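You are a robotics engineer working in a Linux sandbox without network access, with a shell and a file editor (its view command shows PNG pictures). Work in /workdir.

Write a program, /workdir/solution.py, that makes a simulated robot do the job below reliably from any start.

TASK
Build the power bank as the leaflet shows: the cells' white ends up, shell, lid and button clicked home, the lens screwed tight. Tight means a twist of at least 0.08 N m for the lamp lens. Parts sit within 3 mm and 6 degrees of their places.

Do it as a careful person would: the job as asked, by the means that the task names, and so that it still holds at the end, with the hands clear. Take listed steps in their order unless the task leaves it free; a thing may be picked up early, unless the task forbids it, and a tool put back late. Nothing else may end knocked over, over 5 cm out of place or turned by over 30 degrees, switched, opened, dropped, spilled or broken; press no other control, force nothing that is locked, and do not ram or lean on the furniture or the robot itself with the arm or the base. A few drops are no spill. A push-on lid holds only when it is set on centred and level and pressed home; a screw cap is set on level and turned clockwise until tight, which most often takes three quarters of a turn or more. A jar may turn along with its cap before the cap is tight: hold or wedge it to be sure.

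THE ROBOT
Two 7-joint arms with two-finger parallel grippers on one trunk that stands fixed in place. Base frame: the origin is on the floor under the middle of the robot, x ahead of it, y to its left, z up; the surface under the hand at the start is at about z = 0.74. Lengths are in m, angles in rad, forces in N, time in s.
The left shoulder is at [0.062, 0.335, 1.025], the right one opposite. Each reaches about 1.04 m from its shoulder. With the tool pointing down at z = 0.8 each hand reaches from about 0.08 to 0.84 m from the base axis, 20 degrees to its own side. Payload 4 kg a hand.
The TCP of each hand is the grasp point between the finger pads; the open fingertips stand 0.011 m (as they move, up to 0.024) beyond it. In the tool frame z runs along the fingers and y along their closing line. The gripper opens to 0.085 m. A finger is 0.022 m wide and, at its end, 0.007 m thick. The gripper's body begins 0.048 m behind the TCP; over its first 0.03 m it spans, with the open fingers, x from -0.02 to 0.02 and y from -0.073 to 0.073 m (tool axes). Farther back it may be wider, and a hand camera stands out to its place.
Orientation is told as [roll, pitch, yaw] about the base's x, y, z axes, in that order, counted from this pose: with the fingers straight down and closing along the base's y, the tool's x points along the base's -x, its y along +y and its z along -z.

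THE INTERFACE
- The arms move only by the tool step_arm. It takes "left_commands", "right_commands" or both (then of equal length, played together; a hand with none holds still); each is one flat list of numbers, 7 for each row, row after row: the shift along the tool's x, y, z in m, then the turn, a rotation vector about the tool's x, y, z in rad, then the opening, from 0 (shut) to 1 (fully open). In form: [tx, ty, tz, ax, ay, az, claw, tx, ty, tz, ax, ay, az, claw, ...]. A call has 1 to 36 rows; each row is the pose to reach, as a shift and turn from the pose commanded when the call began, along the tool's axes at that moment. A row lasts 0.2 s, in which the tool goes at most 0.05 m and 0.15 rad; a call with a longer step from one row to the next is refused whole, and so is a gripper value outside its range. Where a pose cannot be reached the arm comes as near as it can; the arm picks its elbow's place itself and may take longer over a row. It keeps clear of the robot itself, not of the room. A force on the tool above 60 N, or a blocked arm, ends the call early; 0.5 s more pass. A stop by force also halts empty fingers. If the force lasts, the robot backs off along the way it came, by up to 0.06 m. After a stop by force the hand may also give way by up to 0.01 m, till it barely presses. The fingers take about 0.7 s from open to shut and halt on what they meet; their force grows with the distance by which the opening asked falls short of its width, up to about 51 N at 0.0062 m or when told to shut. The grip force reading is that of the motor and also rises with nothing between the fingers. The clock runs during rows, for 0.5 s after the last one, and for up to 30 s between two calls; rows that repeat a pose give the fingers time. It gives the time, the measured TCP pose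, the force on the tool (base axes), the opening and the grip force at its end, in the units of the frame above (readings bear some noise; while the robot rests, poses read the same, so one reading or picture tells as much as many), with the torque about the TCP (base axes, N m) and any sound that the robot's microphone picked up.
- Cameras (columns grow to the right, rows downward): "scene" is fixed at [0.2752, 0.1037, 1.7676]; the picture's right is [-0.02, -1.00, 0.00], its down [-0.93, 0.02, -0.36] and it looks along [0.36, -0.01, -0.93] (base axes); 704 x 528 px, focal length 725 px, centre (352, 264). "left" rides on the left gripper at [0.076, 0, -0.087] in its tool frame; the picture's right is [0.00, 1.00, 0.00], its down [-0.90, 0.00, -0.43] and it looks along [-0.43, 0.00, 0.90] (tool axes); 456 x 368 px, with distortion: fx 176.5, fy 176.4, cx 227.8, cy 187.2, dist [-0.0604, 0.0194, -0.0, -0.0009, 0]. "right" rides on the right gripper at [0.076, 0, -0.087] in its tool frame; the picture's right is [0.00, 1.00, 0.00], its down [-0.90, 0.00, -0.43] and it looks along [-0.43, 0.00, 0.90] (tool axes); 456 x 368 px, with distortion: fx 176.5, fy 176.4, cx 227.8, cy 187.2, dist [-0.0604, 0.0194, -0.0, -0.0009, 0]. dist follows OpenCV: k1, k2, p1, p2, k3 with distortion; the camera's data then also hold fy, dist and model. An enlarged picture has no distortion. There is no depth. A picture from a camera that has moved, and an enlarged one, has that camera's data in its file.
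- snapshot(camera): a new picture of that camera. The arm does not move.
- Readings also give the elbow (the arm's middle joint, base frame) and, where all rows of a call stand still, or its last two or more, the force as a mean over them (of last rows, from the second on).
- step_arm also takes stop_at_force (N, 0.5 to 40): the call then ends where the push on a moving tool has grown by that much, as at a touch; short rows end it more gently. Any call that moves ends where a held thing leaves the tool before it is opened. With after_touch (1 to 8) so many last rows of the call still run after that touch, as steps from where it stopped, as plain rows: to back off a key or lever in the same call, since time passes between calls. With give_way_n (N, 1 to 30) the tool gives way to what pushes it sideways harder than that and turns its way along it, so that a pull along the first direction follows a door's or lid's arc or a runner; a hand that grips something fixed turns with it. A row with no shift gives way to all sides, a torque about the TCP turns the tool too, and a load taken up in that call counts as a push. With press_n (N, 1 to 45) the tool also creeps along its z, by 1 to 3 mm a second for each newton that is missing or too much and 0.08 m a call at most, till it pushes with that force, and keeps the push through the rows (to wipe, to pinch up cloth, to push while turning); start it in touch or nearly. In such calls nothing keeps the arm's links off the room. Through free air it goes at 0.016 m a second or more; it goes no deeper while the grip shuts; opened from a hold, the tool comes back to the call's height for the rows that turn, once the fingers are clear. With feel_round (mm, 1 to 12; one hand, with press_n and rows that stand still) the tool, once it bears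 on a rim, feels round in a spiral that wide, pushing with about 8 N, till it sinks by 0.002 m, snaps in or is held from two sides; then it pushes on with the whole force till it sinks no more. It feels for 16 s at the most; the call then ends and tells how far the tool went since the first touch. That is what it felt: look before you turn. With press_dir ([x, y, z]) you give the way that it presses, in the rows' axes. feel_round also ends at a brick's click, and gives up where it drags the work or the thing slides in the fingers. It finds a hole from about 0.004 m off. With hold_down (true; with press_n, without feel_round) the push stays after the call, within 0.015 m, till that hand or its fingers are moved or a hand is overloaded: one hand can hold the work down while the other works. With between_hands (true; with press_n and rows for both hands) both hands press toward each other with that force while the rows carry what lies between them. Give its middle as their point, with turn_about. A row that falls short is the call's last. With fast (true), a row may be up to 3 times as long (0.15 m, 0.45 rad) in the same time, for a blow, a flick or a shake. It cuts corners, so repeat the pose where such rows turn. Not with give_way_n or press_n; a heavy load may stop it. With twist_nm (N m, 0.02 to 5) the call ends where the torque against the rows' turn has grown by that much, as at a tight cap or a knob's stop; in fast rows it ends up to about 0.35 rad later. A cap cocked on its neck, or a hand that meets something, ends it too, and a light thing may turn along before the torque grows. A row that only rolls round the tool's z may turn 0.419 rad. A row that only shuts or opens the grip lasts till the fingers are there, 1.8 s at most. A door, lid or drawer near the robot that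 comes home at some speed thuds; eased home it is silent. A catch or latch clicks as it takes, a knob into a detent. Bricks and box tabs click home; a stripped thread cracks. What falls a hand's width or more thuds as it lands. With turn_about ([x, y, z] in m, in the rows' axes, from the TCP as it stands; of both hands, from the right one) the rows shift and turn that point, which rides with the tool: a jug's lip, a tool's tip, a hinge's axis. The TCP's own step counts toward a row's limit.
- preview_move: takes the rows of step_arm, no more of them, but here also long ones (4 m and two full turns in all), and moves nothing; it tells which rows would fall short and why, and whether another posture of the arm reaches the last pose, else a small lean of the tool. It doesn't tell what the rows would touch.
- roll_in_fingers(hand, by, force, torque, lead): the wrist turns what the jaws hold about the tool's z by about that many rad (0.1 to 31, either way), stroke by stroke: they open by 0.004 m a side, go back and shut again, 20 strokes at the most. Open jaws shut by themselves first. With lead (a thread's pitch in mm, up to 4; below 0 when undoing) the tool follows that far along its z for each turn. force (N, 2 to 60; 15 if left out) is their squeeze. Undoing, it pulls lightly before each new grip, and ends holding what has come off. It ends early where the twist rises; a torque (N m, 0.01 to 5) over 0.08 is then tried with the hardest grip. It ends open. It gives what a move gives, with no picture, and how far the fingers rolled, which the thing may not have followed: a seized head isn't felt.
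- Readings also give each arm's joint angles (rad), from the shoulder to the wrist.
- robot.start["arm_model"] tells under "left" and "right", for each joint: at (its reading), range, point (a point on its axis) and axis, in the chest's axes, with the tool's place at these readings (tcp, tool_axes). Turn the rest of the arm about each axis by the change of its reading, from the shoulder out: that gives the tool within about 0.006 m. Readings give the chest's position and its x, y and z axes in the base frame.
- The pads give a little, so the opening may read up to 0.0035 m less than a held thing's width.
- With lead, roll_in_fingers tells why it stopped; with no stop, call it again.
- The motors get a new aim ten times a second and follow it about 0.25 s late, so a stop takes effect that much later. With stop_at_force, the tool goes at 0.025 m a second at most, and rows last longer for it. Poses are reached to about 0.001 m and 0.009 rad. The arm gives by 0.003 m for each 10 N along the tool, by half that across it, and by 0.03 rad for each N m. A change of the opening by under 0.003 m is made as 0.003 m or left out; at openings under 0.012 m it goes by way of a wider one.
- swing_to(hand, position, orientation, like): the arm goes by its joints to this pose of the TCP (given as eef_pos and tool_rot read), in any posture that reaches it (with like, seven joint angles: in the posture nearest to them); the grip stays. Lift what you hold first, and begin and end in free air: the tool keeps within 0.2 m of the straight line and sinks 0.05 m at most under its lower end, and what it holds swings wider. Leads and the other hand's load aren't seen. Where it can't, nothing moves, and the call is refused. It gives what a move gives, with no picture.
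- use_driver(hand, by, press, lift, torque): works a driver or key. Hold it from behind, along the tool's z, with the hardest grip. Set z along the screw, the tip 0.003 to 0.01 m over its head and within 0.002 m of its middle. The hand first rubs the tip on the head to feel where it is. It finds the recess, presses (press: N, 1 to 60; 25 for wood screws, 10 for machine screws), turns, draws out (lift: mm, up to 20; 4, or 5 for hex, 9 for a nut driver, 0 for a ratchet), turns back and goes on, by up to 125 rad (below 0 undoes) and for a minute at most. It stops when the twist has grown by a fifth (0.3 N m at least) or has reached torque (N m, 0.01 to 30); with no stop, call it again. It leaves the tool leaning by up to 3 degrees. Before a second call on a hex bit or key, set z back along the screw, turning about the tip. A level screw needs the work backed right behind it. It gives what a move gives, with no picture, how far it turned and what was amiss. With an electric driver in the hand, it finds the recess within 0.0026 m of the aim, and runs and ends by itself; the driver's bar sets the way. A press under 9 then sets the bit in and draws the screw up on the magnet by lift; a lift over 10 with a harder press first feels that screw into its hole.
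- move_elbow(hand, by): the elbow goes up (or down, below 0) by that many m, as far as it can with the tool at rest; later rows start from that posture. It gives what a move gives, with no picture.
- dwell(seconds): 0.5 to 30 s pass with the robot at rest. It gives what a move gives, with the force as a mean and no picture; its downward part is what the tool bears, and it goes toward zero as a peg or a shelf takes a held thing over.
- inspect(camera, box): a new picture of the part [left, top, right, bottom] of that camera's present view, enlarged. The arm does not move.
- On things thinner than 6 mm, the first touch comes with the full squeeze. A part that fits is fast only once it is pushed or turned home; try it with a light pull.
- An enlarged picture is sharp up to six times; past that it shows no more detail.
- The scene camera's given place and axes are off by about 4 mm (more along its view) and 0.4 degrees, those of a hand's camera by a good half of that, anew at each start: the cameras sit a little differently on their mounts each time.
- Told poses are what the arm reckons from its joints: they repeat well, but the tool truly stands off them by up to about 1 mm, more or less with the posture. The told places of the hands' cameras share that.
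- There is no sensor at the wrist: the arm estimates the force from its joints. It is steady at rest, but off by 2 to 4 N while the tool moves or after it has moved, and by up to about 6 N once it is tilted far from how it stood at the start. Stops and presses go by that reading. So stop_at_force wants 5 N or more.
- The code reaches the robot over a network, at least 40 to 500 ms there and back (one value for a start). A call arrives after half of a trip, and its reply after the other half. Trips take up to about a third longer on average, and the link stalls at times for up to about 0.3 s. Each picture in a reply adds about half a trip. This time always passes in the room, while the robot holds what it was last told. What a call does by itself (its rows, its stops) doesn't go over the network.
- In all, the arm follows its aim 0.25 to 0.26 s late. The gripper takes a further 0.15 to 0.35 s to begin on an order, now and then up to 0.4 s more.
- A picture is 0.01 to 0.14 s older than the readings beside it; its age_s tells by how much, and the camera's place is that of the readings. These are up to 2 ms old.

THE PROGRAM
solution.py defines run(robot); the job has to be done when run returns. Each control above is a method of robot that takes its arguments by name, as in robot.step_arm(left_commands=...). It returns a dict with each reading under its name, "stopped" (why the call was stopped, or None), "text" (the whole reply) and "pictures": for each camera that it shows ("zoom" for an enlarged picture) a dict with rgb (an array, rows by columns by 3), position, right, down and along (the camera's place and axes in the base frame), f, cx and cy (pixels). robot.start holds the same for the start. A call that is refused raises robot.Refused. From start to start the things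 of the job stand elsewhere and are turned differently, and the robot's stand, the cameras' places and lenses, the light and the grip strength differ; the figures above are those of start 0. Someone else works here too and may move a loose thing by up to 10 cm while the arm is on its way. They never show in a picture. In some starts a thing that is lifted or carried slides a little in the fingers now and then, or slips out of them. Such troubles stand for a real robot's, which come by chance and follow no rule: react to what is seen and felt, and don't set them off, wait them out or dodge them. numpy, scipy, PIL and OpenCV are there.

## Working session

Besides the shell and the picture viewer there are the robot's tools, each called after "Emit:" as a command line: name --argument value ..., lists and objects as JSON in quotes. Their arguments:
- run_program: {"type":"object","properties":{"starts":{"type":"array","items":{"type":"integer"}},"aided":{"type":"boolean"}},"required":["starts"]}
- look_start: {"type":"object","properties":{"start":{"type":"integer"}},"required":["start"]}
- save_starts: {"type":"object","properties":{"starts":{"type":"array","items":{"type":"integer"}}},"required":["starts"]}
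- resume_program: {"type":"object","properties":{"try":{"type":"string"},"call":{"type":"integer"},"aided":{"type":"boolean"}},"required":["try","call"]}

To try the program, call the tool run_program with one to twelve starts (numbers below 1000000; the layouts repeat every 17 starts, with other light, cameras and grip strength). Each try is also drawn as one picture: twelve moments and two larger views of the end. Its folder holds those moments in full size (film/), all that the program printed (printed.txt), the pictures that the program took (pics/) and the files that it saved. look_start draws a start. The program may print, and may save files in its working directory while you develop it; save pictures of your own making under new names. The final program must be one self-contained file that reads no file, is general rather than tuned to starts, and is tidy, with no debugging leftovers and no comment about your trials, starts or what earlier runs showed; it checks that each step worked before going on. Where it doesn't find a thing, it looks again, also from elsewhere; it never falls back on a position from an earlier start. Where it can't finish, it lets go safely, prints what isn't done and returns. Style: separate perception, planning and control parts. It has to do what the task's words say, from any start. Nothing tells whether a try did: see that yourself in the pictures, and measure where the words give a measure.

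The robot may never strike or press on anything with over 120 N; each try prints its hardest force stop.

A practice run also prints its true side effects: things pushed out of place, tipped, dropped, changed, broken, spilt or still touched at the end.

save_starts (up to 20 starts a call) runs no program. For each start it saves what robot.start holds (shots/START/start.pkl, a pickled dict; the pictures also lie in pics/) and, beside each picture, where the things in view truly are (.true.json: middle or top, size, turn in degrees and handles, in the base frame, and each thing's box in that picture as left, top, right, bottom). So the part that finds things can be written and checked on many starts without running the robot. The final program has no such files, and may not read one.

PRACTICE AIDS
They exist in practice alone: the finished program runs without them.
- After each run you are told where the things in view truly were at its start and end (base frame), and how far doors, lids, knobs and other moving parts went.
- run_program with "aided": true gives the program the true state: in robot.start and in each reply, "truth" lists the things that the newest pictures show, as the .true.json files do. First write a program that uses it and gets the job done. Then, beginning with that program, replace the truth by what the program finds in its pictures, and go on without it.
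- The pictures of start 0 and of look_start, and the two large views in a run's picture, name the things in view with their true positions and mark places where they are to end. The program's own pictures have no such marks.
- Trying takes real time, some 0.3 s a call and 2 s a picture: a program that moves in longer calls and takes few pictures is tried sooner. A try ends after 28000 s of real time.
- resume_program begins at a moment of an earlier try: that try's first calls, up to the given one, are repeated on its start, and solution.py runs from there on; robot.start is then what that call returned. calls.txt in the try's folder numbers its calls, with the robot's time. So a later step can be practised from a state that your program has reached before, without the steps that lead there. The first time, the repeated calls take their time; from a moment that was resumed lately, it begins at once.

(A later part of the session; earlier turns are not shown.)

View /workdir/tmp/m0.png

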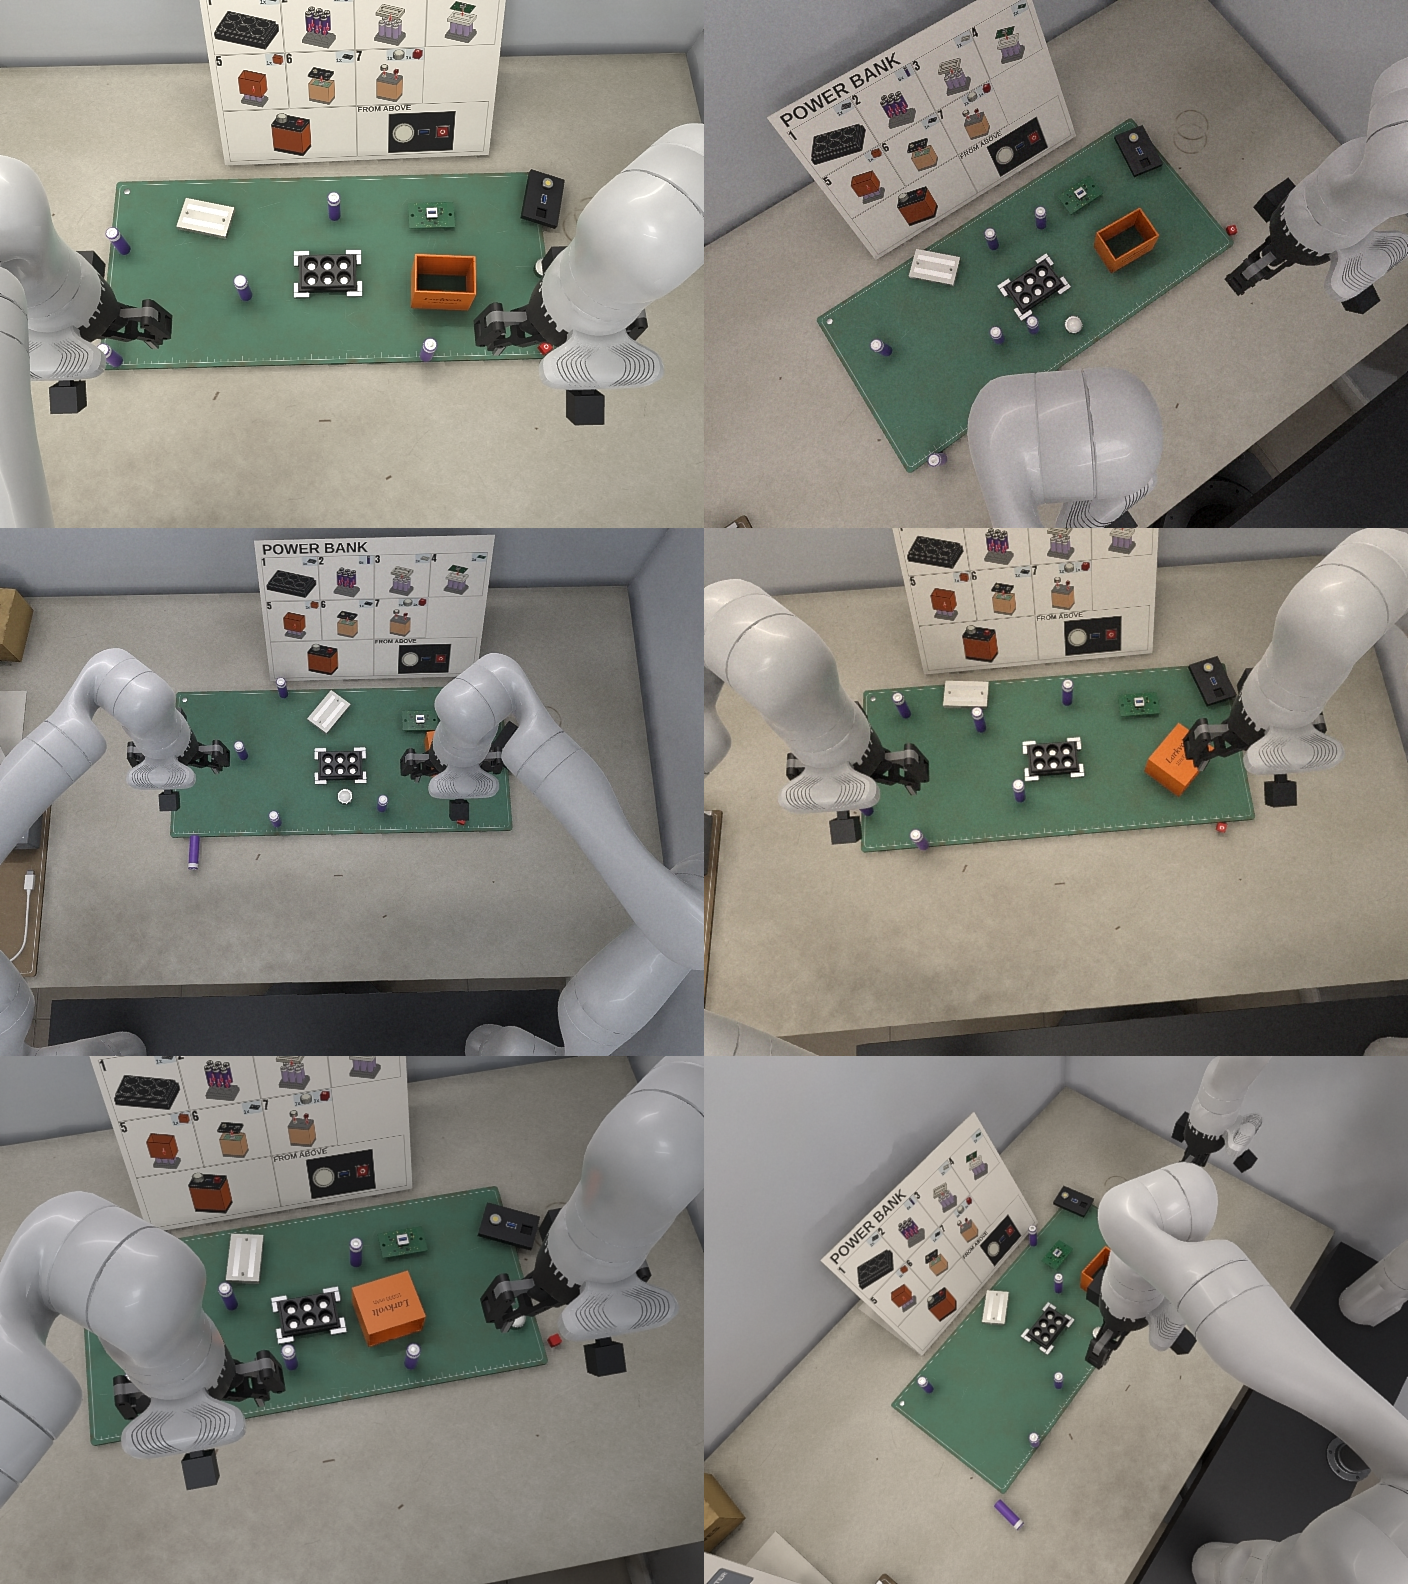

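View /workdir/tmp/m1.png

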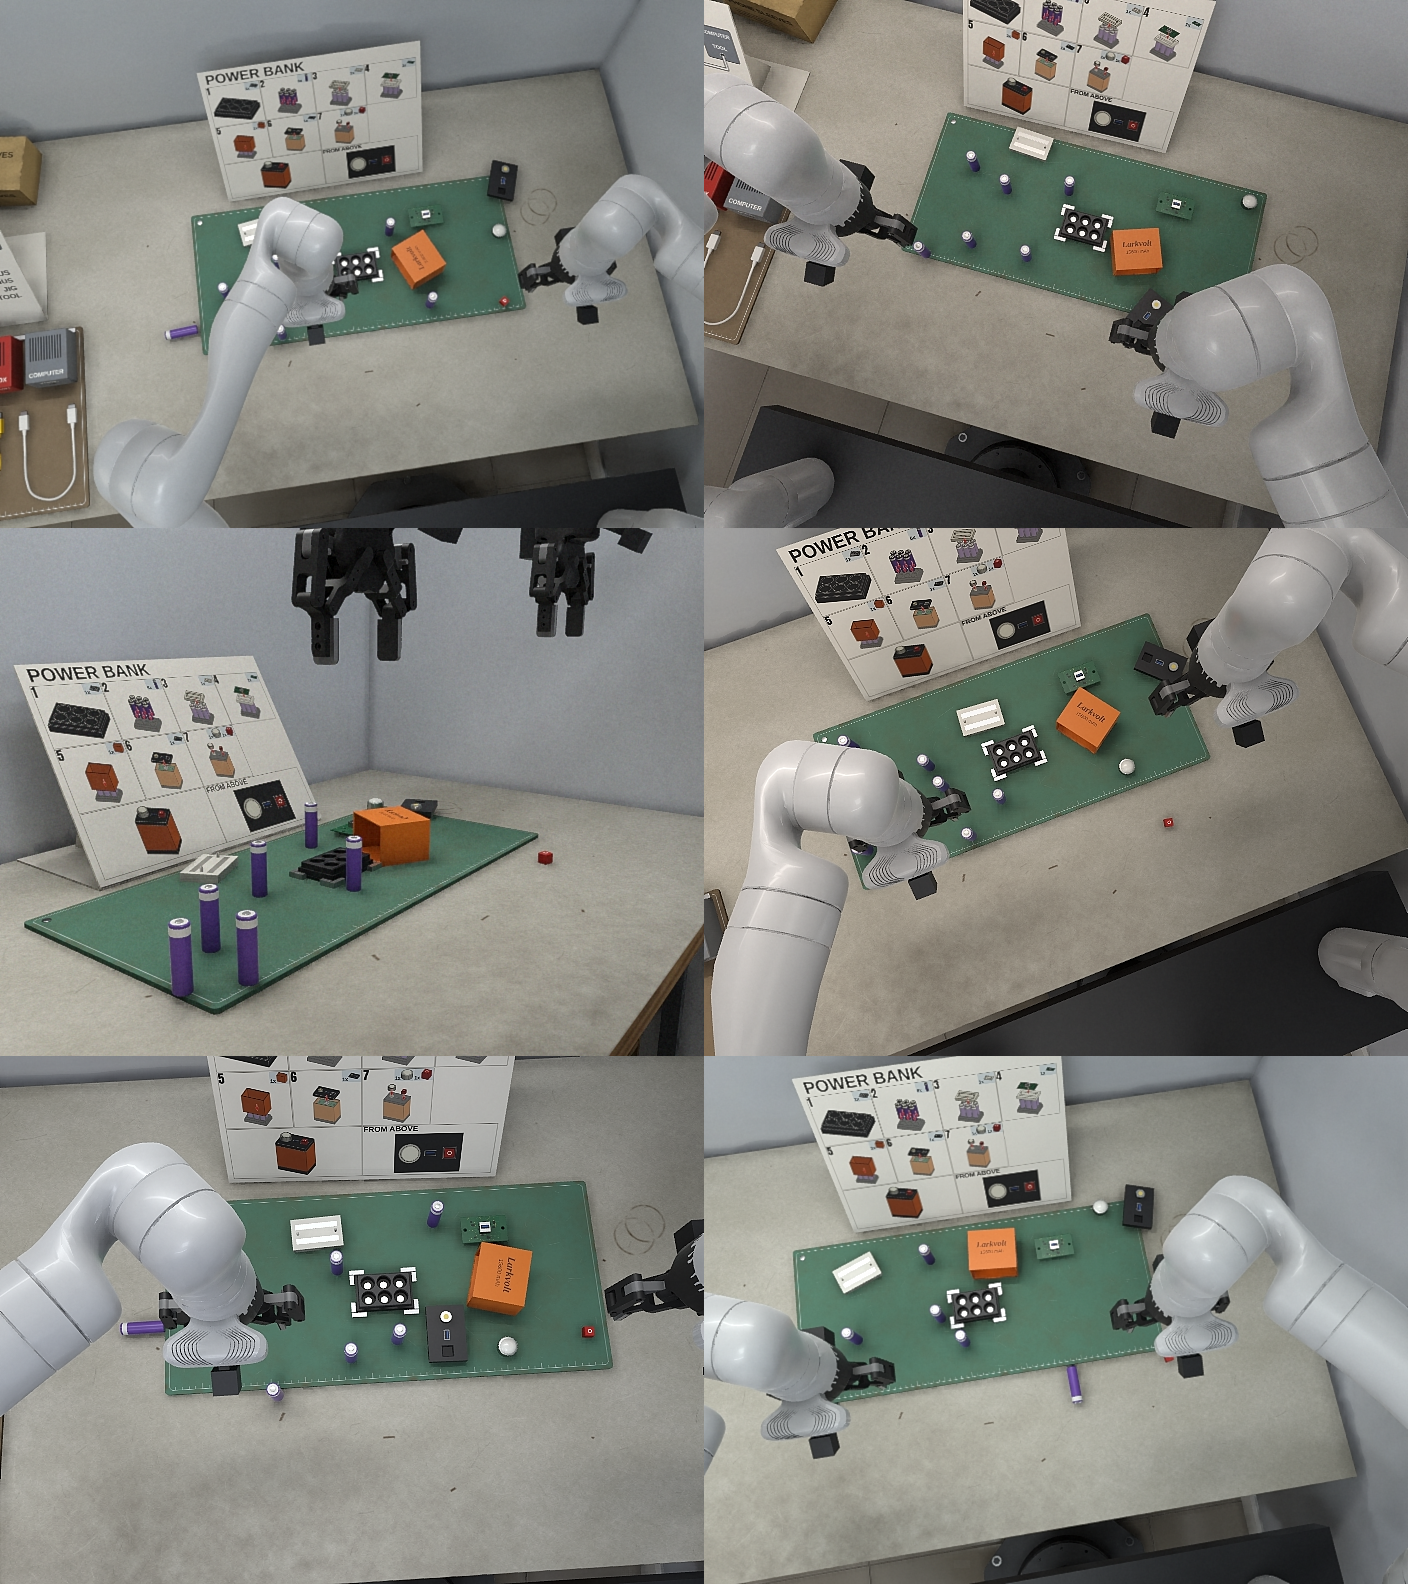

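View /workdir/tmp/m2.png

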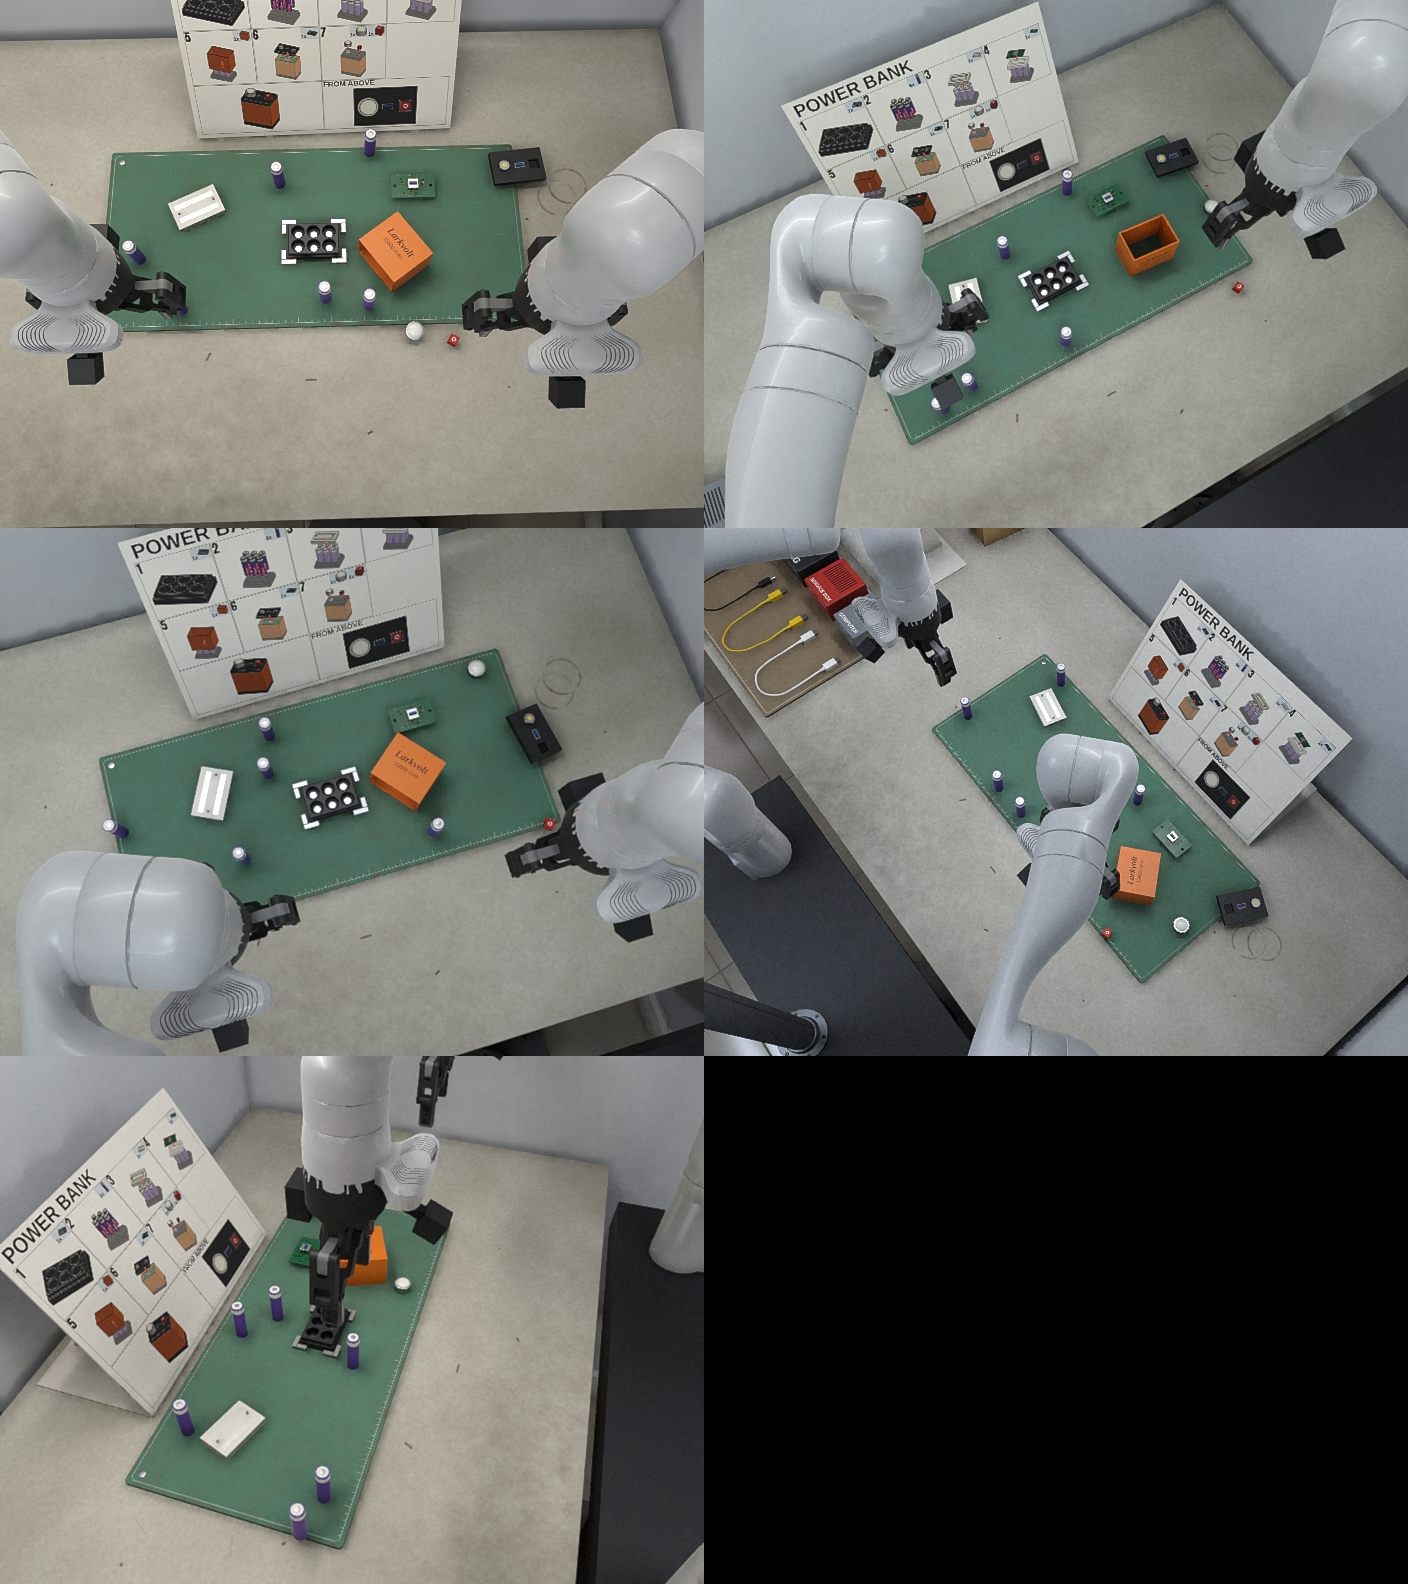

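```bash
cd /workdir; cat > tmp/tab.py <<'E'
import json,pickle,sys,numpy as np
for i in map(int,sys.argv[1:]):
    s=pickle.load(open(f'shots/{i}/start.pkl','rb'))
    th={}
    for c in ['scene','left','right']:
        for t in json.load(open(f'shots/{i}/pics/000_{c}.true.json'))['things']:
            th[(t['name'],tuple(t['centre']))]=t
    p=s['pictures']['scene']
    print('==',i,'cam',p['position'],p['f'],'L',s['left_eef_pos'],'R',s['right_eef_pos'],s['chest position'][2])
    cells=[]
    for (n,c),t in sorted(th.items()):
        if n=='lithium cell' and t['tilt']==0: cells.append((c[0],c[1],t['foot_top_z'][0])); continue
        print('  ',n[-12:],c,t['yaw'],t['tilt'],t['foot_top_z'], {k:v for k,v in t.items() if k not in('name','centre','yaw','tilt','foot_top_z','box','size')} or '')
    print('   cells',cells)
E
python3 tmp/tab.py $(seq 0 16)
```

```text
== 0 cam [0.2752 0.1037 1.7676] 725.3 L [0.4806, 0.3563, 1.0139] R [0.4511, -0.0898, 1.0693] 1.025
   cell holder (0.645, 0.13, 0.756) -90.0 0 [0.746, 0.766] 
   arging board (0.735, -0.03, 0.759) -90.0 0 [0.754, 0.765] 
   ontact cover (0.74, 0.315, 0.755) -104.0 0 [0.746, 0.764] 
   een work mat (0.66, 0.13, 0.747) -90.0 0 [0.74, 0.754] 
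   lamp lens (0.644, -0.192, 0.755) -164.0 0 [0.746, 0.765] 
   wer bank lid (0.758, -0.204, 0.756) 164.0 10 [0.739, 0.773] 
   r bank shell (0.615, -0.035, 0.783) -94.0 0 [0.746, 0.82] 
   power button (0.523, -0.179, 0.753) -148.0 0 [0.746, 0.761] 
   cells [(0.518, -0.009, 0.746), (0.522, 0.434, 0.746), (0.587, 0.458, 0.746), (0.616, 0.251, 0.746), (0.694, 0.437, 0.746), (0.742, 0.118, 0.746)]
== 1 cam [0.4218 0.1923 1.7368] 606.7 L [0.4187, 0.1891, 1.0838] R [0.4415, -0.1294, 1.0601] 1.0247
   cell holder (0.645, 0.08, 0.756) -90.0 0 [0.746, 0.766] 
   arging board (0.735, -0.08, 0.759) -90.0 0 [0.754, 0.765] 
   ontact cover (0.769, 0.199, 0.755) 44.0 0 [0.746, 0.764] 
   een work mat (0.66, 0.08, 0.747) -90.0 0 [0.74, 0.754] 
   lamp lens (0.553, 0.064, 0.755) -152.0 0 [0.746, 0.765] 
   wer bank lid (0.744, -0.215, 0.756) 168.0 0 [0.746, 0.767] 
   r bank shell (0.615, -0.085, 0.783) -94.0 0 [0.746, 0.82] 
   power button (0.532, -0.259, 0.747) 67.0 0 [0.74, 0.755] 
   cells [(0.5, 0.356, 0.74), (0.587, 0.121, 0.746), (0.606, 0.177, 0.746), (0.695, 0.339, 0.746), (0.731, 0.006, 0.746), (0.747, 0.095, 0.746)]
== 2 cam [ 0.1849 -0.0866  2.1149] 725.3 L [0.517, 0.1688, 1.0193] R [0.489, -0.2369, 1.0465] 1.0247
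   cell holder (0.595, -0.07, 0.756) -90.0 0 [0.746, 0.766] 
   arging board (0.685, -0.23, 0.759) -90.0 0 [0.754, 0.765] 
   ontact cover (0.707, -0.049, 0.755) -39.0 0 [0.746, 0.764] 
   een work mat (0.61, -0.07, 0.747) -90.0 0 [0.74, 0.754] 
   lamp lens (0.531, -0.078, 0.755) 40.0 0 [0.746, 0.765] 
   lithium cell (0.428, 0.212, 0.749) -91.0 90 [0.736, 0.762] 
   wer bank lid (0.629, -0.403, 0.756) -37.0 8 [0.739, 0.773] 
   r bank shell (0.611, -0.283, 0.774) 96.0 90 [0.746, 0.802] 
   power button (0.48, -0.301, 0.753) 157.0 0 [0.746, 0.761] 
   cells [(0.484, 0.054, 0.746), (0.51, -0.149, 0.746), (0.621, 0.121, 0.746), (0.632, 0.228, 0.746), (0.75, 0.042, 0.746)]
== 3 cam [0.1797 0.1571 1.7606] 632.5 L [0.4544, 0.3556, 1.0492] R [0.4522, -0.0833, 1.061] 1.025
   cell holder (0.595, 0.13, 0.756) -90.0 0 [0.746, 0.766] 
   arging board (0.685, -0.03, 0.759) -90.0 0 [0.754, 0.765] 
   ontact cover (0.732, 0.274, 0.755) 83.0 0 [0.746, 0.764] 
   een work mat (0.61, 0.13, 0.747) -90.0 0 [0.74, 0.754] 
   lamp lens (0.606, -0.211, 0.752) 45.0 14 [0.738, 0.767] 
   wer bank lid (0.719, -0.167, 0.756) -166.0 0 [0.746, 0.767] 
   r bank shell (0.565, -0.08, 0.774) 135.0 90 [0.746, 0.802] 
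   power button (0.45, -0.138, 0.749) -113.0 22 [0.74, 0.759] 
   cells [(0.463, 0.356, 0.746), (0.53, 0.448, 0.746), (0.532, 0.191, 0.746), (0.667, 0.251, 0.746), (0.706, 0.095, 0.746), (0.706, 0.383, 0.746)]
== 4 cam [ 0.2599 -0.0223  1.7513] 725.3 L [0.4518, 0.0869, 1.0628] R [0.4794, -0.257, 1.0741] 1.0249
   cell holder (0.645, -0.02, 0.756) -90.0 0 [0.746, 0.766] 
   arging board (0.735, -0.18, 0.759) -90.0 0 [0.754, 0.765] 
   ontact cover (0.753, 0.06, 0.755) 167.0 0 [0.746, 0.764] 
   een work mat (0.66, -0.02, 0.747) -90.0 0 [0.74, 0.754] 
   lamp lens (0.582, -0.317, 0.755) 116.0 0 [0.746, 0.765] 
   wer bank lid (0.731, -0.346, 0.756) -118.0 0 [0.746, 0.767] 
   r bank shell (0.624, -0.134, 0.774) -82.0 90 [0.746, 0.802] 
   power button (0.542, -0.366, 0.747) -167.0 90 [0.74, 0.754] 
   cells [(0.546, -0.153, 0.746), (0.576, 0.016, 0.746), (0.576, 0.231, 0.746), (0.666, 0.266, 0.746), (0.684, 0.09, 0.746), (0.719, -0.105, 0.746)]
== 5 cam [0.3425 0.4497 1.7731] 503.1 L [0.4227, 0.181, 1.0857] R [0.5017, -0.2098, 0.9901] 1.0247
   cell holder (0.595, 0.13, 0.756) -90.0 0 [0.746, 0.766] 
   arging board (0.685, -0.03, 0.759) -90.0 0 [0.754, 0.765] 
   ontact cover (0.718, 0.159, 0.755) 121.0 0 [0.746, 0.764] 
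   een work mat (0.61, 0.13, 0.747) -90.0 0 [0.74, 0.754] 
   lamp lens (0.496, 0.076, 0.755) 90.0 0 [0.746, 0.765] 
   lithium cell (0.428, 0.482, 0.749) 83.0 90 [0.738, 0.76] 
   wer bank lid (0.74, -0.173, 0.756) -172.0 0 [0.746, 0.767] 
   r bank shell (0.565, -0.035, 0.783) -94.0 0 [0.746, 0.82] 
   power button (0.507, -0.106, 0.753) 71.0 0 [0.746, 0.761] 
   cells [(0.47, 0.344, 0.746), (0.502, 0.219, 0.746), (0.632, 0.039, 0.746), (0.716, 0.386, 0.746), (0.752, -0.026, 0.746)]
== 6 cam [0.2167 0.1588 2.1753] 725.3 L [0.5149, 0.1742, 1.0426] R [0.4913, -0.2329, 1.0182] 1.0248
   cell holder (0.645, 0.08, 0.756) -90.0 0 [0.746, 0.766] 
   arging board (0.735, -0.08, 0.759) -90.0 0 [0.754, 0.765] 
   ontact cover (0.753, 0.27, 0.755) 99.0 0 [0.746, 0.764] 
   een work mat (0.66, 0.08, 0.747) -90.0 0 [0.74, 0.754] 
   lamp lens (0.679, -0.226, 0.755) 148.0 0 [0.746, 0.765] 
   lithium cell (0.562, 0.448, 0.749) 4.0 90 [0.736, 0.762] 
   wer bank lid (0.79, -0.257, 0.755) 160.0 7 [0.739, 0.77] 
   r bank shell (0.635, -0.044, 0.774) -157.0 90 [0.746, 0.802] 
   power button (0.529, -0.205, 0.753) 35.0 0 [0.746, 0.761] 
   cells [(0.527, 0.248, 0.746), (0.547, -0.056, 0.746), (0.626, 0.349, 0.746), (0.673, 0.237, 0.746), (0.712, 0.001, 0.746)]
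== 7 cam [ 0.3631 -0.0526  1.7763] 550.6 L [0.4813, 0.2523, 1.0471] R [0.4277, -0.1684, 1.0826] 1.0249
   cell holder (0.645, -0.02, 0.756) -90.0 0 [0.746, 0.766] 
   arging board (0.735, -0.18, 0.759) -90.0 0 [0.754, 0.765] 
   ontact cover (0.784, 0.125, 0.755) -94.0 0 [0.746, 0.764] 
   een work mat (0.66, -0.02, 0.747) -90.0 0 [0.74, 0.754] 
   lamp lens (0.78, -0.316, 0.755) -166.0 0 [0.746, 0.765] 
   ini computer (0.542, 0.597, 0.774) -90.0 0 [0.746, 0.802] 
   wer bank lid (0.514, -0.178, 0.756) 155.0 0 [0.746, 0.767] 
   r bank shell (0.619, -0.126, 0.774) 109.0 90 [0.746, 0.802] 
   power button (0.47, -0.326, 0.747) 111.0 0 [0.74, 0.755] 
   white plug (0.427, 0.569, 0.751) -90.0 90 [0.746, 0.756] 
   cells [(0.516, 0.259, 0.746), (0.558, 0.18, 0.746), (0.561, 0.07, 0.746), (0.681, 0.145, 0.746), (0.709, 0.219, 0.746), (0.71, 0.027, 0.746)]
== 8 cam [0.0895 0.7731 1.0504] 725.3 L [0.4794, 0.2554, 1.0325] R [0.4448, -0.1165, 1.0523] 1.0248
   cell holder (0.645, 0.08, 0.756) -90.0 0 [0.746, 0.766] 
   arging board (0.735, -0.08, 0.759) -90.0 0 [0.754, 0.765] 
   ontact cover (0.772, 0.179, 0.755) 117.0 0 [0.746, 0.764] 
   een work mat (0.66, 0.08, 0.747) -90.0 0 [0.74, 0.754] 
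   lamp lens (0.797, -0.221, 0.755) -41.0 0 [0.746, 0.765] 
   wer bank lid (0.722, -0.239, 0.756) -66.0 0 [0.746, 0.767] 
   r bank shell (0.631, -0.023, 0.774) -28.0 90 [0.746, 0.802] 
   power button (0.454, -0.135, 0.747) 164.0 0 [0.74, 0.755] 
   cells [(0.523, 0.359, 0.746), (0.555, 0.406, 0.746), (0.589, 0.117, 0.746), (0.599, 0.334, 0.746), (0.665, 0.199, 0.746), (0.741, 0.016, 0.746)]
== 9 cam [0.3586 0.0955 1.7825] 579.0 L [0.4903, 0.234, 1.0061] R [0.516, -0.1703, 1.0324] 1.0249
   cell holder (0.595, 0.08, 0.756) -90.0 0 [0.746, 0.766] 
   arging board (0.685, -0.08, 0.759) -90.0 0 [0.754, 0.765] 
   ontact cover (0.677, 0.114, 0.755) 86.0 0 [0.746, 0.764] 
   een work mat (0.61, 0.08, 0.747) -90.0 0 [0.74, 0.754] 
   lamp lens (0.499, -0.099, 0.755) 135.0 0 [0.746, 0.765] 
   bank leaflet (0.878, 0.088, 0.873) -91.0 0 [0.74, 1.005] 
   wer bank lid (0.655, -0.229, 0.756) 46.0 0 [0.746, 0.767] 
   r bank shell (0.598, -0.061, 0.774) 36.0 90 [0.746, 0.802] 
   power button (0.38, -0.132, 0.747) 79.0 0 [0.74, 0.755] 
   cells [(0.483, 0.202, 0.746), (0.524, 0.38, 0.746), (0.526, 0.131, 0.746), (0.582, 0.218, 0.746), (0.627, 0.23, 0.746), (0.706, 0.345, 0.746)]
== 10 cam [0.3205 0.0894 1.7362] 682.3 L [0.5026, 0.2084, 0.9945] R [0.4833, -0.2491, 1.029] 1.0248
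   cell holder (0.595, 0.03, 0.756) -90.0 0 [0.746, 0.766] 
   arging board (0.685, -0.13, 0.759) -90.0 0 [0.754, 0.765] 
   ontact cover (0.694, 0.126, 0.755) 93.0 0 [0.746, 0.764] 
   een work mat (0.61, 0.03, 0.747) -90.0 0 [0.74, 0.754] 
   lamp lens (0.5, -0.145, 0.755) -67.0 0 [0.746, 0.765] 
   lithium cell (0.562, 0.392, 0.749) -180.0 90 [0.736, 0.762] 
   bank leaflet (0.879, 0.048, 0.873) -92.0 0 [0.74, 1.005] 
   wer bank lid (0.525, -0.057, 0.756) 179.0 0 [0.746, 0.767] 
   r bank shell (0.598, -0.139, 0.774) -15.0 90 [0.746, 0.802] 
   power button (0.515, -0.267, 0.753) -95.0 0 [0.746, 0.761] 
   cells [(0.451, 0.196, 0.74), (0.5, 0.085, 0.746), (0.523, 0.015, 0.746), (0.636, 0.098, 0.746), (0.704, -0.054, 0.746)]
== 11 cam [ 0.3439 -0.0158  1.8163] 601.9 L [0.4868, 0.2405, 1.0176] R [0.5083, -0.1925, 1.0238] 1.0248
   cell holder (0.645, 0.08, 0.756) -90.0 0 [0.746, 0.766] 
   arging board (0.735, -0.08, 0.759) -90.0 0 [0.754, 0.765] 
   ontact cover (0.743, 0.29, 0.755) -68.0 0 [0.746, 0.764] 
   een work mat (0.66, 0.08, 0.747) -90.0 0 [0.74, 0.754] 
   lamp lens (0.799, -0.18, 0.755) 145.0 0 [0.746, 0.765] 
   lithium cell (0.472, -0.074, 0.749) -90.0 90 [0.736, 0.762] 
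   wer bank lid (0.788, -0.252, 0.755) 165.0 7 [0.739, 0.771] 
   r bank shell (0.731, 0.034, 0.774) 85.0 90 [0.746, 0.802] 
   power button (0.494, -0.251, 0.747) 100.0 90 [0.74, 0.754] 
   cells [(0.553, 0.354, 0.746), (0.581, 0.109, 0.746), (0.617, 0.302, 0.746), (0.633, 0.147, 0.746), (0.748, 0.154, 0.746)]
== 12 cam [0.2856 0.0389 1.762 ] 684.4 L [0.4696, 0.2741, 1.0366] R [0.4335, -0.1532, 1.0723] 1.0248
   cell holder (0.645, 0.08, 0.756) -90.0 0 [0.746, 0.766] 
   arging board (0.735, -0.08, 0.759) -90.0 0 [0.754, 0.765] 
   ontact cover (0.706, 0.265, 0.755) -65.0 0 [0.746, 0.764] 
   een work mat (0.66, 0.08, 0.747) -90.0 0 [0.74, 0.754] 
   lamp lens (0.498, -0.07, 0.752) -42.0 14 [0.739, 0.766] 
   wer bank lid (0.764, -0.251, 0.756) -84.0 0 [0.746, 0.767] 
   r bank shell (0.616, -0.044, 0.774) 36.0 90 [0.746, 0.802] 
   power button (0.483, -0.128, 0.747) 59.0 0 [0.74, 0.755] 
   cells [(0.541, -0.002, 0.746), (0.541, 0.282, 0.746), (0.554, 0.063, 0.746), (0.624, 0.351, 0.746), (0.747, 0.134, 0.746), (0.8, -0.013, 0.746)]
== 13 cam [0.277  0.2431 1.7446] 606.1 L [0.5024, 0.292, 1.0249] R [0.4446, -0.1164, 1.0685] 1.0249
   cell holder (0.595, 0.08, 0.756) -90.0 0 [0.746, 0.766] 
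   arging board (0.685, -0.08, 0.759) -90.0 0 [0.754, 0.765] 
   ontact cover (0.629, 0.228, 0.755) 167.0 0 [0.746, 0.764] 
   een work mat (0.61, 0.08, 0.747) -90.0 0 [0.74, 0.754] 
   lamp lens (0.582, -0.239, 0.755) 85.0 0 [0.746, 0.765] 
   wer bank lid (0.704, -0.23, 0.756) -98.0 0 [0.746, 0.767] 
   r bank shell (0.565, -0.085, 0.783) -94.0 0 [0.746, 0.82] 
   power button (0.433, -0.196, 0.747) 24.0 0 [0.74, 0.755] 
   cells [(0.487, 0.338, 0.746), (0.491, 0.112, 0.746), (0.499, 0.282, 0.746), (0.646, 0.361, 0.746), (0.68, 0.131, 0.746), (0.739, -0.026, 0.746)]
== 14 cam [0.4193 0.1684 1.7685] 681.3 L [0.4682, 0.2759, 1.0879] R [0.4519, -0.0819, 1.0534] 1.0249
   cell holder (0.645, 0.13, 0.756) -90.0 0 [0.746, 0.766] 
   arging board (0.735, -0.03, 0.759) -90.0 0 [0.754, 0.765] 
   ontact cover (0.702, 0.301, 0.755) 154.0 0 [0.746, 0.764] 
   een work mat (0.66, 0.13, 0.747) -90.0 0 [0.74, 0.754] 
   lamp lens (0.781, -0.152, 0.755) 78.0 0 [0.746, 0.765] 
   wer bank lid (0.653, -0.203, 0.756) -170.0 11 [0.739, 0.773] 
   r bank shell (0.645, 0.009, 0.774) 40.0 90 [0.746, 0.802] 
   power button (0.511, -0.176, 0.753) 51.0 0 [0.746, 0.761] 
   cells [(0.527, 0.423, 0.746), (0.552, -0.006, 0.746), (0.592, 0.279, 0.746), (0.683, 0.447, 0.746), (0.71, 0.212, 0.746), (0.769, 0.194, 0.746)]
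== 15 cam [ 0.2119 -0.37    2.0634] 725.3 L [0.464, 0.2829, 1.0792] R [0.4408, -0.1303, 1.066] 1.0248
   cell holder (0.595, 0.03, 0.756) -90.0 0 [0.746, 0.766] 
   arging board (0.685, -0.13, 0.759) -90.0 0 [0.754, 0.765] 
   ontact cover (0.677, 0.245, 0.755) 76.0 0 [0.746, 0.764] 
   een work mat (0.61, 0.03, 0.747) -90.0 0 [0.74, 0.754] 
   lamp lens (0.584, -0.266, 0.755) -24.0 0 [0.746, 0.765] 
   wer bank lid (0.697, -0.309, 0.755) 154.0 7 [0.739, 0.771] 
   r bank shell (0.576, -0.147, 0.774) -140.0 90 [0.746, 0.802] 
   power button (0.469, -0.193, 0.753) -161.0 0 [0.746, 0.761] 
   cells [(0.49, 0.164, 0.746), (0.491, 0.093, 0.746), (0.537, 0.335, 0.746), (0.638, 0.101, 0.746), (0.686, -0.029, 0.746), (0.738, 0.278, 0.746)]
== 16 cam [0.3505 0.6691 1.5104] 655.8 L [0.4982, 0.2163, 1.0495] R [0.5004, -0.2123, 1.0233] 1.0248
   cell holder (0.595, 0.03, 0.756) -90.0 0 [0.746, 0.766] 
   arging board (0.685, -0.13, 0.759) -90.0 0 [0.754, 0.765] 
   ontact cover (0.654, 0.246, 0.755) -109.0 0 [0.746, 0.764] 
   een work mat (0.61, 0.03, 0.747) -90.0 0 [0.74, 0.754] 
   lamp lens (0.502, -0.098, 0.755) 29.0 0 [0.746, 0.765] 
   wer bank lid (0.693, -0.278, 0.756) 42.0 0 [0.746, 0.767] 
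   r bank shell (0.582, -0.126, 0.774) -67.0 90 [0.746, 0.802] 
   power button (0.475, -0.257, 0.753) 164.0 0 [0.746, 0.761] 
   cells [(0.503, 0.302, 0.746), (0.515, 0.357, 0.746), (0.532, 0.084, 0.746), (0.676, 0.027, 0.746), (0.715, 0.264, 0.746), (0.717, 0.076, 0.746)]
```

```bash
cd /workdir; cat > solution.py <<'E'
import numpy as np, pickle
def run(robot):
    print([m for m in dir(robot) if not m.startswith('_')])
    for box in [(210,0,350,105),(350,0,490,105),(210,50,350,160),(350,60,490,165),(280,235,380,310),(390,190,470,250),(400,245,490,315),(505,165,585,230),(165,190,245,250)]:
        r=robot.inspect(camera='scene',box=list(box))
        print(r['text'])
        p=r['pictures']['zoom']; print({k:(v if k!='rgb' else v.shape) for k,v in p.items()})
    print(r.keys()); print(r.get('truth'))
E
```

```text
(no output)
```

Emit:
run_program --starts '[0]' --aided true

```text
start 0: the program ran to its end; ended at 3 s after 9 calls; force stops 0; side effects: none; picture: runs/002_start0/film.png
truly, at the start (base frame, m): lithium cell middle [0.587, 0.458, 0.778], turned -87.0 degrees; lithium cell middle [0.518, -0.009, 0.778], turned -137.0 degrees; lithium cell middle [0.522, 0.434, 0.778], turned 77.0 degrees; lithium cell middle [0.616, 0.251, 0.778], turned -112.0 degrees; lithium cell middle [0.742, 0.118, 0.778], turned -96.0 degrees; lithium cell middle [0.694, 0.437, 0.778], turned 158.0 degrees; contact cover middle [0.74, 0.315, 0.755], turned -104.0 degrees; charging board middle [0.735, -0.03, 0.759], turned -90.0 degrees; power bank shell middle [0.615, -0.035, 0.783], turned -94.0 degrees; power bank lid middle [0.758, -0.204, 0.756], turned 164.0 degrees; power button middle [0.523, -0.179, 0.753], turned -148.0 degrees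; lamp lens middle [0.644, -0.192, 0.755], turned -164.0 degrees; cell holder middle [0.645, 0.13, 0.756], turned -90.0 degrees; green work mat middle [0.66, 0.13, 0.747], turned -90.0 degrees
truly, at the end (base frame, m): lithium cell middle [0.587, 0.458, 0.778], turned -87.0 degrees; lithium cell middle [0.518, -0.009, 0.778], turned -137.0 degrees; lithium cell middle [0.522, 0.434, 0.778], turned 77.0 degrees; lithium cell middle [0.616, 0.251, 0.778], turned -112.0 degrees; lithium cell middle [0.742, 0.118, 0.778], turned -96.0 degrees; lithium cell middle [0.694, 0.437, 0.778], turned 158.0 degrees; contact cover middle [0.74, 0.315, 0.755], turned -104.0 degrees; charging board middle [0.735, -0.03, 0.759], turned -90.0 degrees; power bank shell middle [0.615, -0.035, 0.783], turned -94.0 degrees; power bank lid middle [0.758, -0.204, 0.756], turned 164.0 degrees; power button middle [0.523, -0.179, 0.753], turned -148.0 degrees; lamp lens middle [0.644, -0.192, 0.755], turned -164.0 degrees; cell holder middle [0.645, 0.13, 0.756], turned -90.0 degrees; green work mat middle [0.66, 0.13, 0.747], turned -90.0 degrees
.8, 'cy': 804.2, 'age_s': 0.084, 'rgb': (528, 704, 3)}
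8.80 times; it has an f, cx and cy of its own
{'position': array([0.2752, 0.1037, 1.7676]), 'right': array([-0.0244, -0.9997,  0.    ]), 'down': array([-0.9339,  0.0228, -0.3569]), 'along': array([ 0.3568, -0.0087, -0.9341]), 'f': 6382.9, 'cx': 1645.6, 'cy': 651.2, 'age_s': 0.095, 'rgb': (528, 704, 3)}
dict_keys(['stopped', 'text', '8.80 times; it has an f, cx and cy of its own', 'truth', 'pictures'])
[{'name': 'lithium cell', 'centre': [0.587, 0.458, 0.778], 'size': [0.018, 0.018, 0.065], 'yaw': -87.0, 'tilt': 0, 'foot_top_z': [0.746, 0.811]}, {'name': 'lithium cell', 'centre': [0.518, -0.009, 0.778], 'size': [0.018, 0.018, 0.065], 'yaw': -137.0, 'tilt': 0, 'foot_top_z': [0.746, 0.811]}, {'name': 'lithium cell', 'centre': [0.522, 0.434, 0.778], 'size': [0.018, 0.018, 0.065], 'yaw': 77.0, 'tilt': 0, 'foot_top_z': [0.746, 0.811]}, {'name': 'lithium cell', 'centre': [0.616, 0.251, 0.778], 'size': [0.018, 0.018, 0.065], 'yaw': -112.0, 'tilt': 0, 'foot_top_z': [0.746, 0.811]}, {'name': 'lithium cell', 'centre': [0.742, 0.118, 0.778], 'size': [0.018, 0.018, 0.065], 'yaw': -96.0, 'tilt': 0, 'foot_top_z': [0.746, 0.811]}, {'name': 'lithium cell', 'centre': [0.694, 0.437, 0.778], 'size': [0.018, 0.018, 0.065], 'yaw': 158.0, 'tilt': 0, 'foot_top_z': [0.746, 0.811]}, {'name': 'contact cover', 'centre': [0.74, 0.315, 0.755], 'size': [0.077, 0.049, 0.018], 'yaw': -104.0, 'tilt': 0, 'foot_top_z': [0.746, 0.764]}, {'name': 'charging board', 'centre': [0.735, -0.03, 0.759], 'size': [0.07, 0.042, 0.011], 'yaw': -90.0, 'tilt': 0, 'foot_top_z': [0.754, 0.765]}, {'name': 'power bank shell', 'centre': [0.615, -0.035, 0.783], 'size': [0.084, 0.056, 0.074], 'yaw': -94.0, 'tilt': 0, 'foot_top_z': [0.746, 0.82]}, {'name': 'power bank lid', 'centre': [0.758, -0.204, 0.756], 'size': [0.084, 0.056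, 0.021], 'yaw': 164.0, 'tilt': 10, 'foot_top_z': [0.739, 0.773]}, {'name': 'power button', 'centre': [0.523, -0.179, 0.753], 'size': [0.014, 0.014, 0.015], 'yaw': -148.0, 'tilt': 0, 'foot_top_z': [0.746, 0.761]}, {'name': 'lamp lens', 'centre': [0.644, -0.192, 0.755], 'size': [0.028, 0.028, 0.019], 'yaw': -164.0, 'tilt': 0, 'foot_top_z': [0.746, 0.765]}, {'name': 'cell holder', 'centre': [0.645, 0.13, 0.756], 'size': [0.084, 0.056, 0.02], 'yaw': -90.0, 'tilt': 0, 'foot_top_z': [0.746, 0.766]}, {'name': 'green work mat', 'centre': [0.66, 0.13, 0.747], 'size': [0.658, 0.298, 0.014], 'yaw': -90.0, 'tilt': 0, 'foot_top_z': [0.74, 0.754]}]
```

```bash
cd /workdir; ls -R runs | head -50; head -c 1500 runs/002_start0/printed.txt; cat > tmp/mont.py <<'E'
import sys
from PIL import Image
out=sys.argv[1]; nc=int(sys.argv[2]); sc=float(sys.argv[3]); fs=sys.argv[4:]
ims=[Image.open(f).convert('RGB') for f in fs]
ims=[i.resize((int(i.width*sc),int(i.height*sc)),Image.LANCZOS) if sc!=1 else i for i in ims]
w=max(i.width for i in ims); h=max(i.height for i in ims)
W=Image.new('RGB',(w*nc,h*((len(ims)+nc-1)//nc)))
for k,i in enumerate(ims): W.paste(i,((k%nc)*w,(k//nc)*h))
W.save(out)
E
P=runs/002_start0/pics; F=($(ls $P/*zoom*.png)); python3 tmp/mont.py tmp/a.png 2 1 ${F[@]:0:4}; python3 tmp/mont.py tmp/b.png 2 1 ${F[@]:4:5}
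```

```text
runs:
002_start0

runs/002_start0:
calls.txt
film
film.png
pics
printed.txt
solution.py

runs/002_start0/film:
00_0s.png
01_0s.png
02_0s.png
03_0s.png
04_0s.png
05_0s.png
06_3s.png
07_3s.png
08_3s.png
09_3s.png
10_3s.png
11_3s.png

runs/002_start0/pics:
000_left.json
000_left.png
000_right.json
000_right.png
000_scene.json
000_scene.png
001_zoom.json
001_zoom.png
002_zoom.json
002_zoom.png
003_zoom.json
003_zoom.png
004_zoom.json
004_zoom.png
005_zoom.json
005_zoom.png
006_zoom.json
006_zoom.png
007_zoom.json
007_zoom.png
008_zoom.json
008_zoom.png
009_zoom.json
009_zoom.png
['Refused', 'start']
5.03 times; it has an f, cx and cy of its own
{'position': array([0.2752, 0.1037, 1.7676]), 'right': array([-0.0244, -0.9997,  0.    ]), 'down': array([-0.9339,  0.0228, -0.3569]), 'along': array([ 0.3568, -0.0087, -0.9341]), 'f': 3647.4, 'cx': 714.1, 'cy': 1327.5, 'age_s': 0.08, 'rgb': (528, 704, 3)}
5.03 times; it has an f, cx and cy of its own
{'position': array([0.2752, 0.1037, 1.7676]), 'right': array([-0.0244, -0.9997,  0.    ]), 'down': array([-0.9339,  0.0228, -0.3569]), 'along': array([ 0.3568, -0.0087, -0.9341]), 'f': 3647.4, 'cx': 10.1, 'cy': 1327.5, 'age_s': 0.101, 'rgb': (528, 704, 3)}
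4.80 times; it has an f, cx and cy of its own
{'position': array([0.2752, 0.1037, 1.7676]), 'right': array([-0.0244, -0.9997,  0.    ]), 'down': array([-0.9339,  0.0228, -0.3569]), 'along': array([ 0.3568, -0.0087, -0.9341]), 'f': 3481.6, 'cx': 697.6, 'cy': 1027.2, 'age_s': 0.089, 'rgb': (528, 704, 3)}
5.03 times; it has an f, cx and cy of its own
{'position': array([0.2752, 0.1037, 1.7676]), 'right': array([-0.0244, -0.9997,  0.    ]), 'down': array([-0.9339,  0.0228, -0.3569]), 'along': array([ 0.3568, -0.0087, -0.9341]), 'f': 3647.4, 'cx': 10.1, 'cy': 1025.8, 'age_s': 0.1, 'rgb': (528, 704, 3)}
7.04 times; it has an f, cx and cy of its own
{'position': array([0.2752, 0.1037, 1.7676]), 'right': array([-0.0244, -0.9997,  0.    ]), 'down': array([-0.9339,  0.0228, -0.3569]), 'along': array([ 0.3568, -0.0087, -0.9341]), 'f': 5106.4, 'cx': 506.9, 'cy': 204.2, 'ag
```

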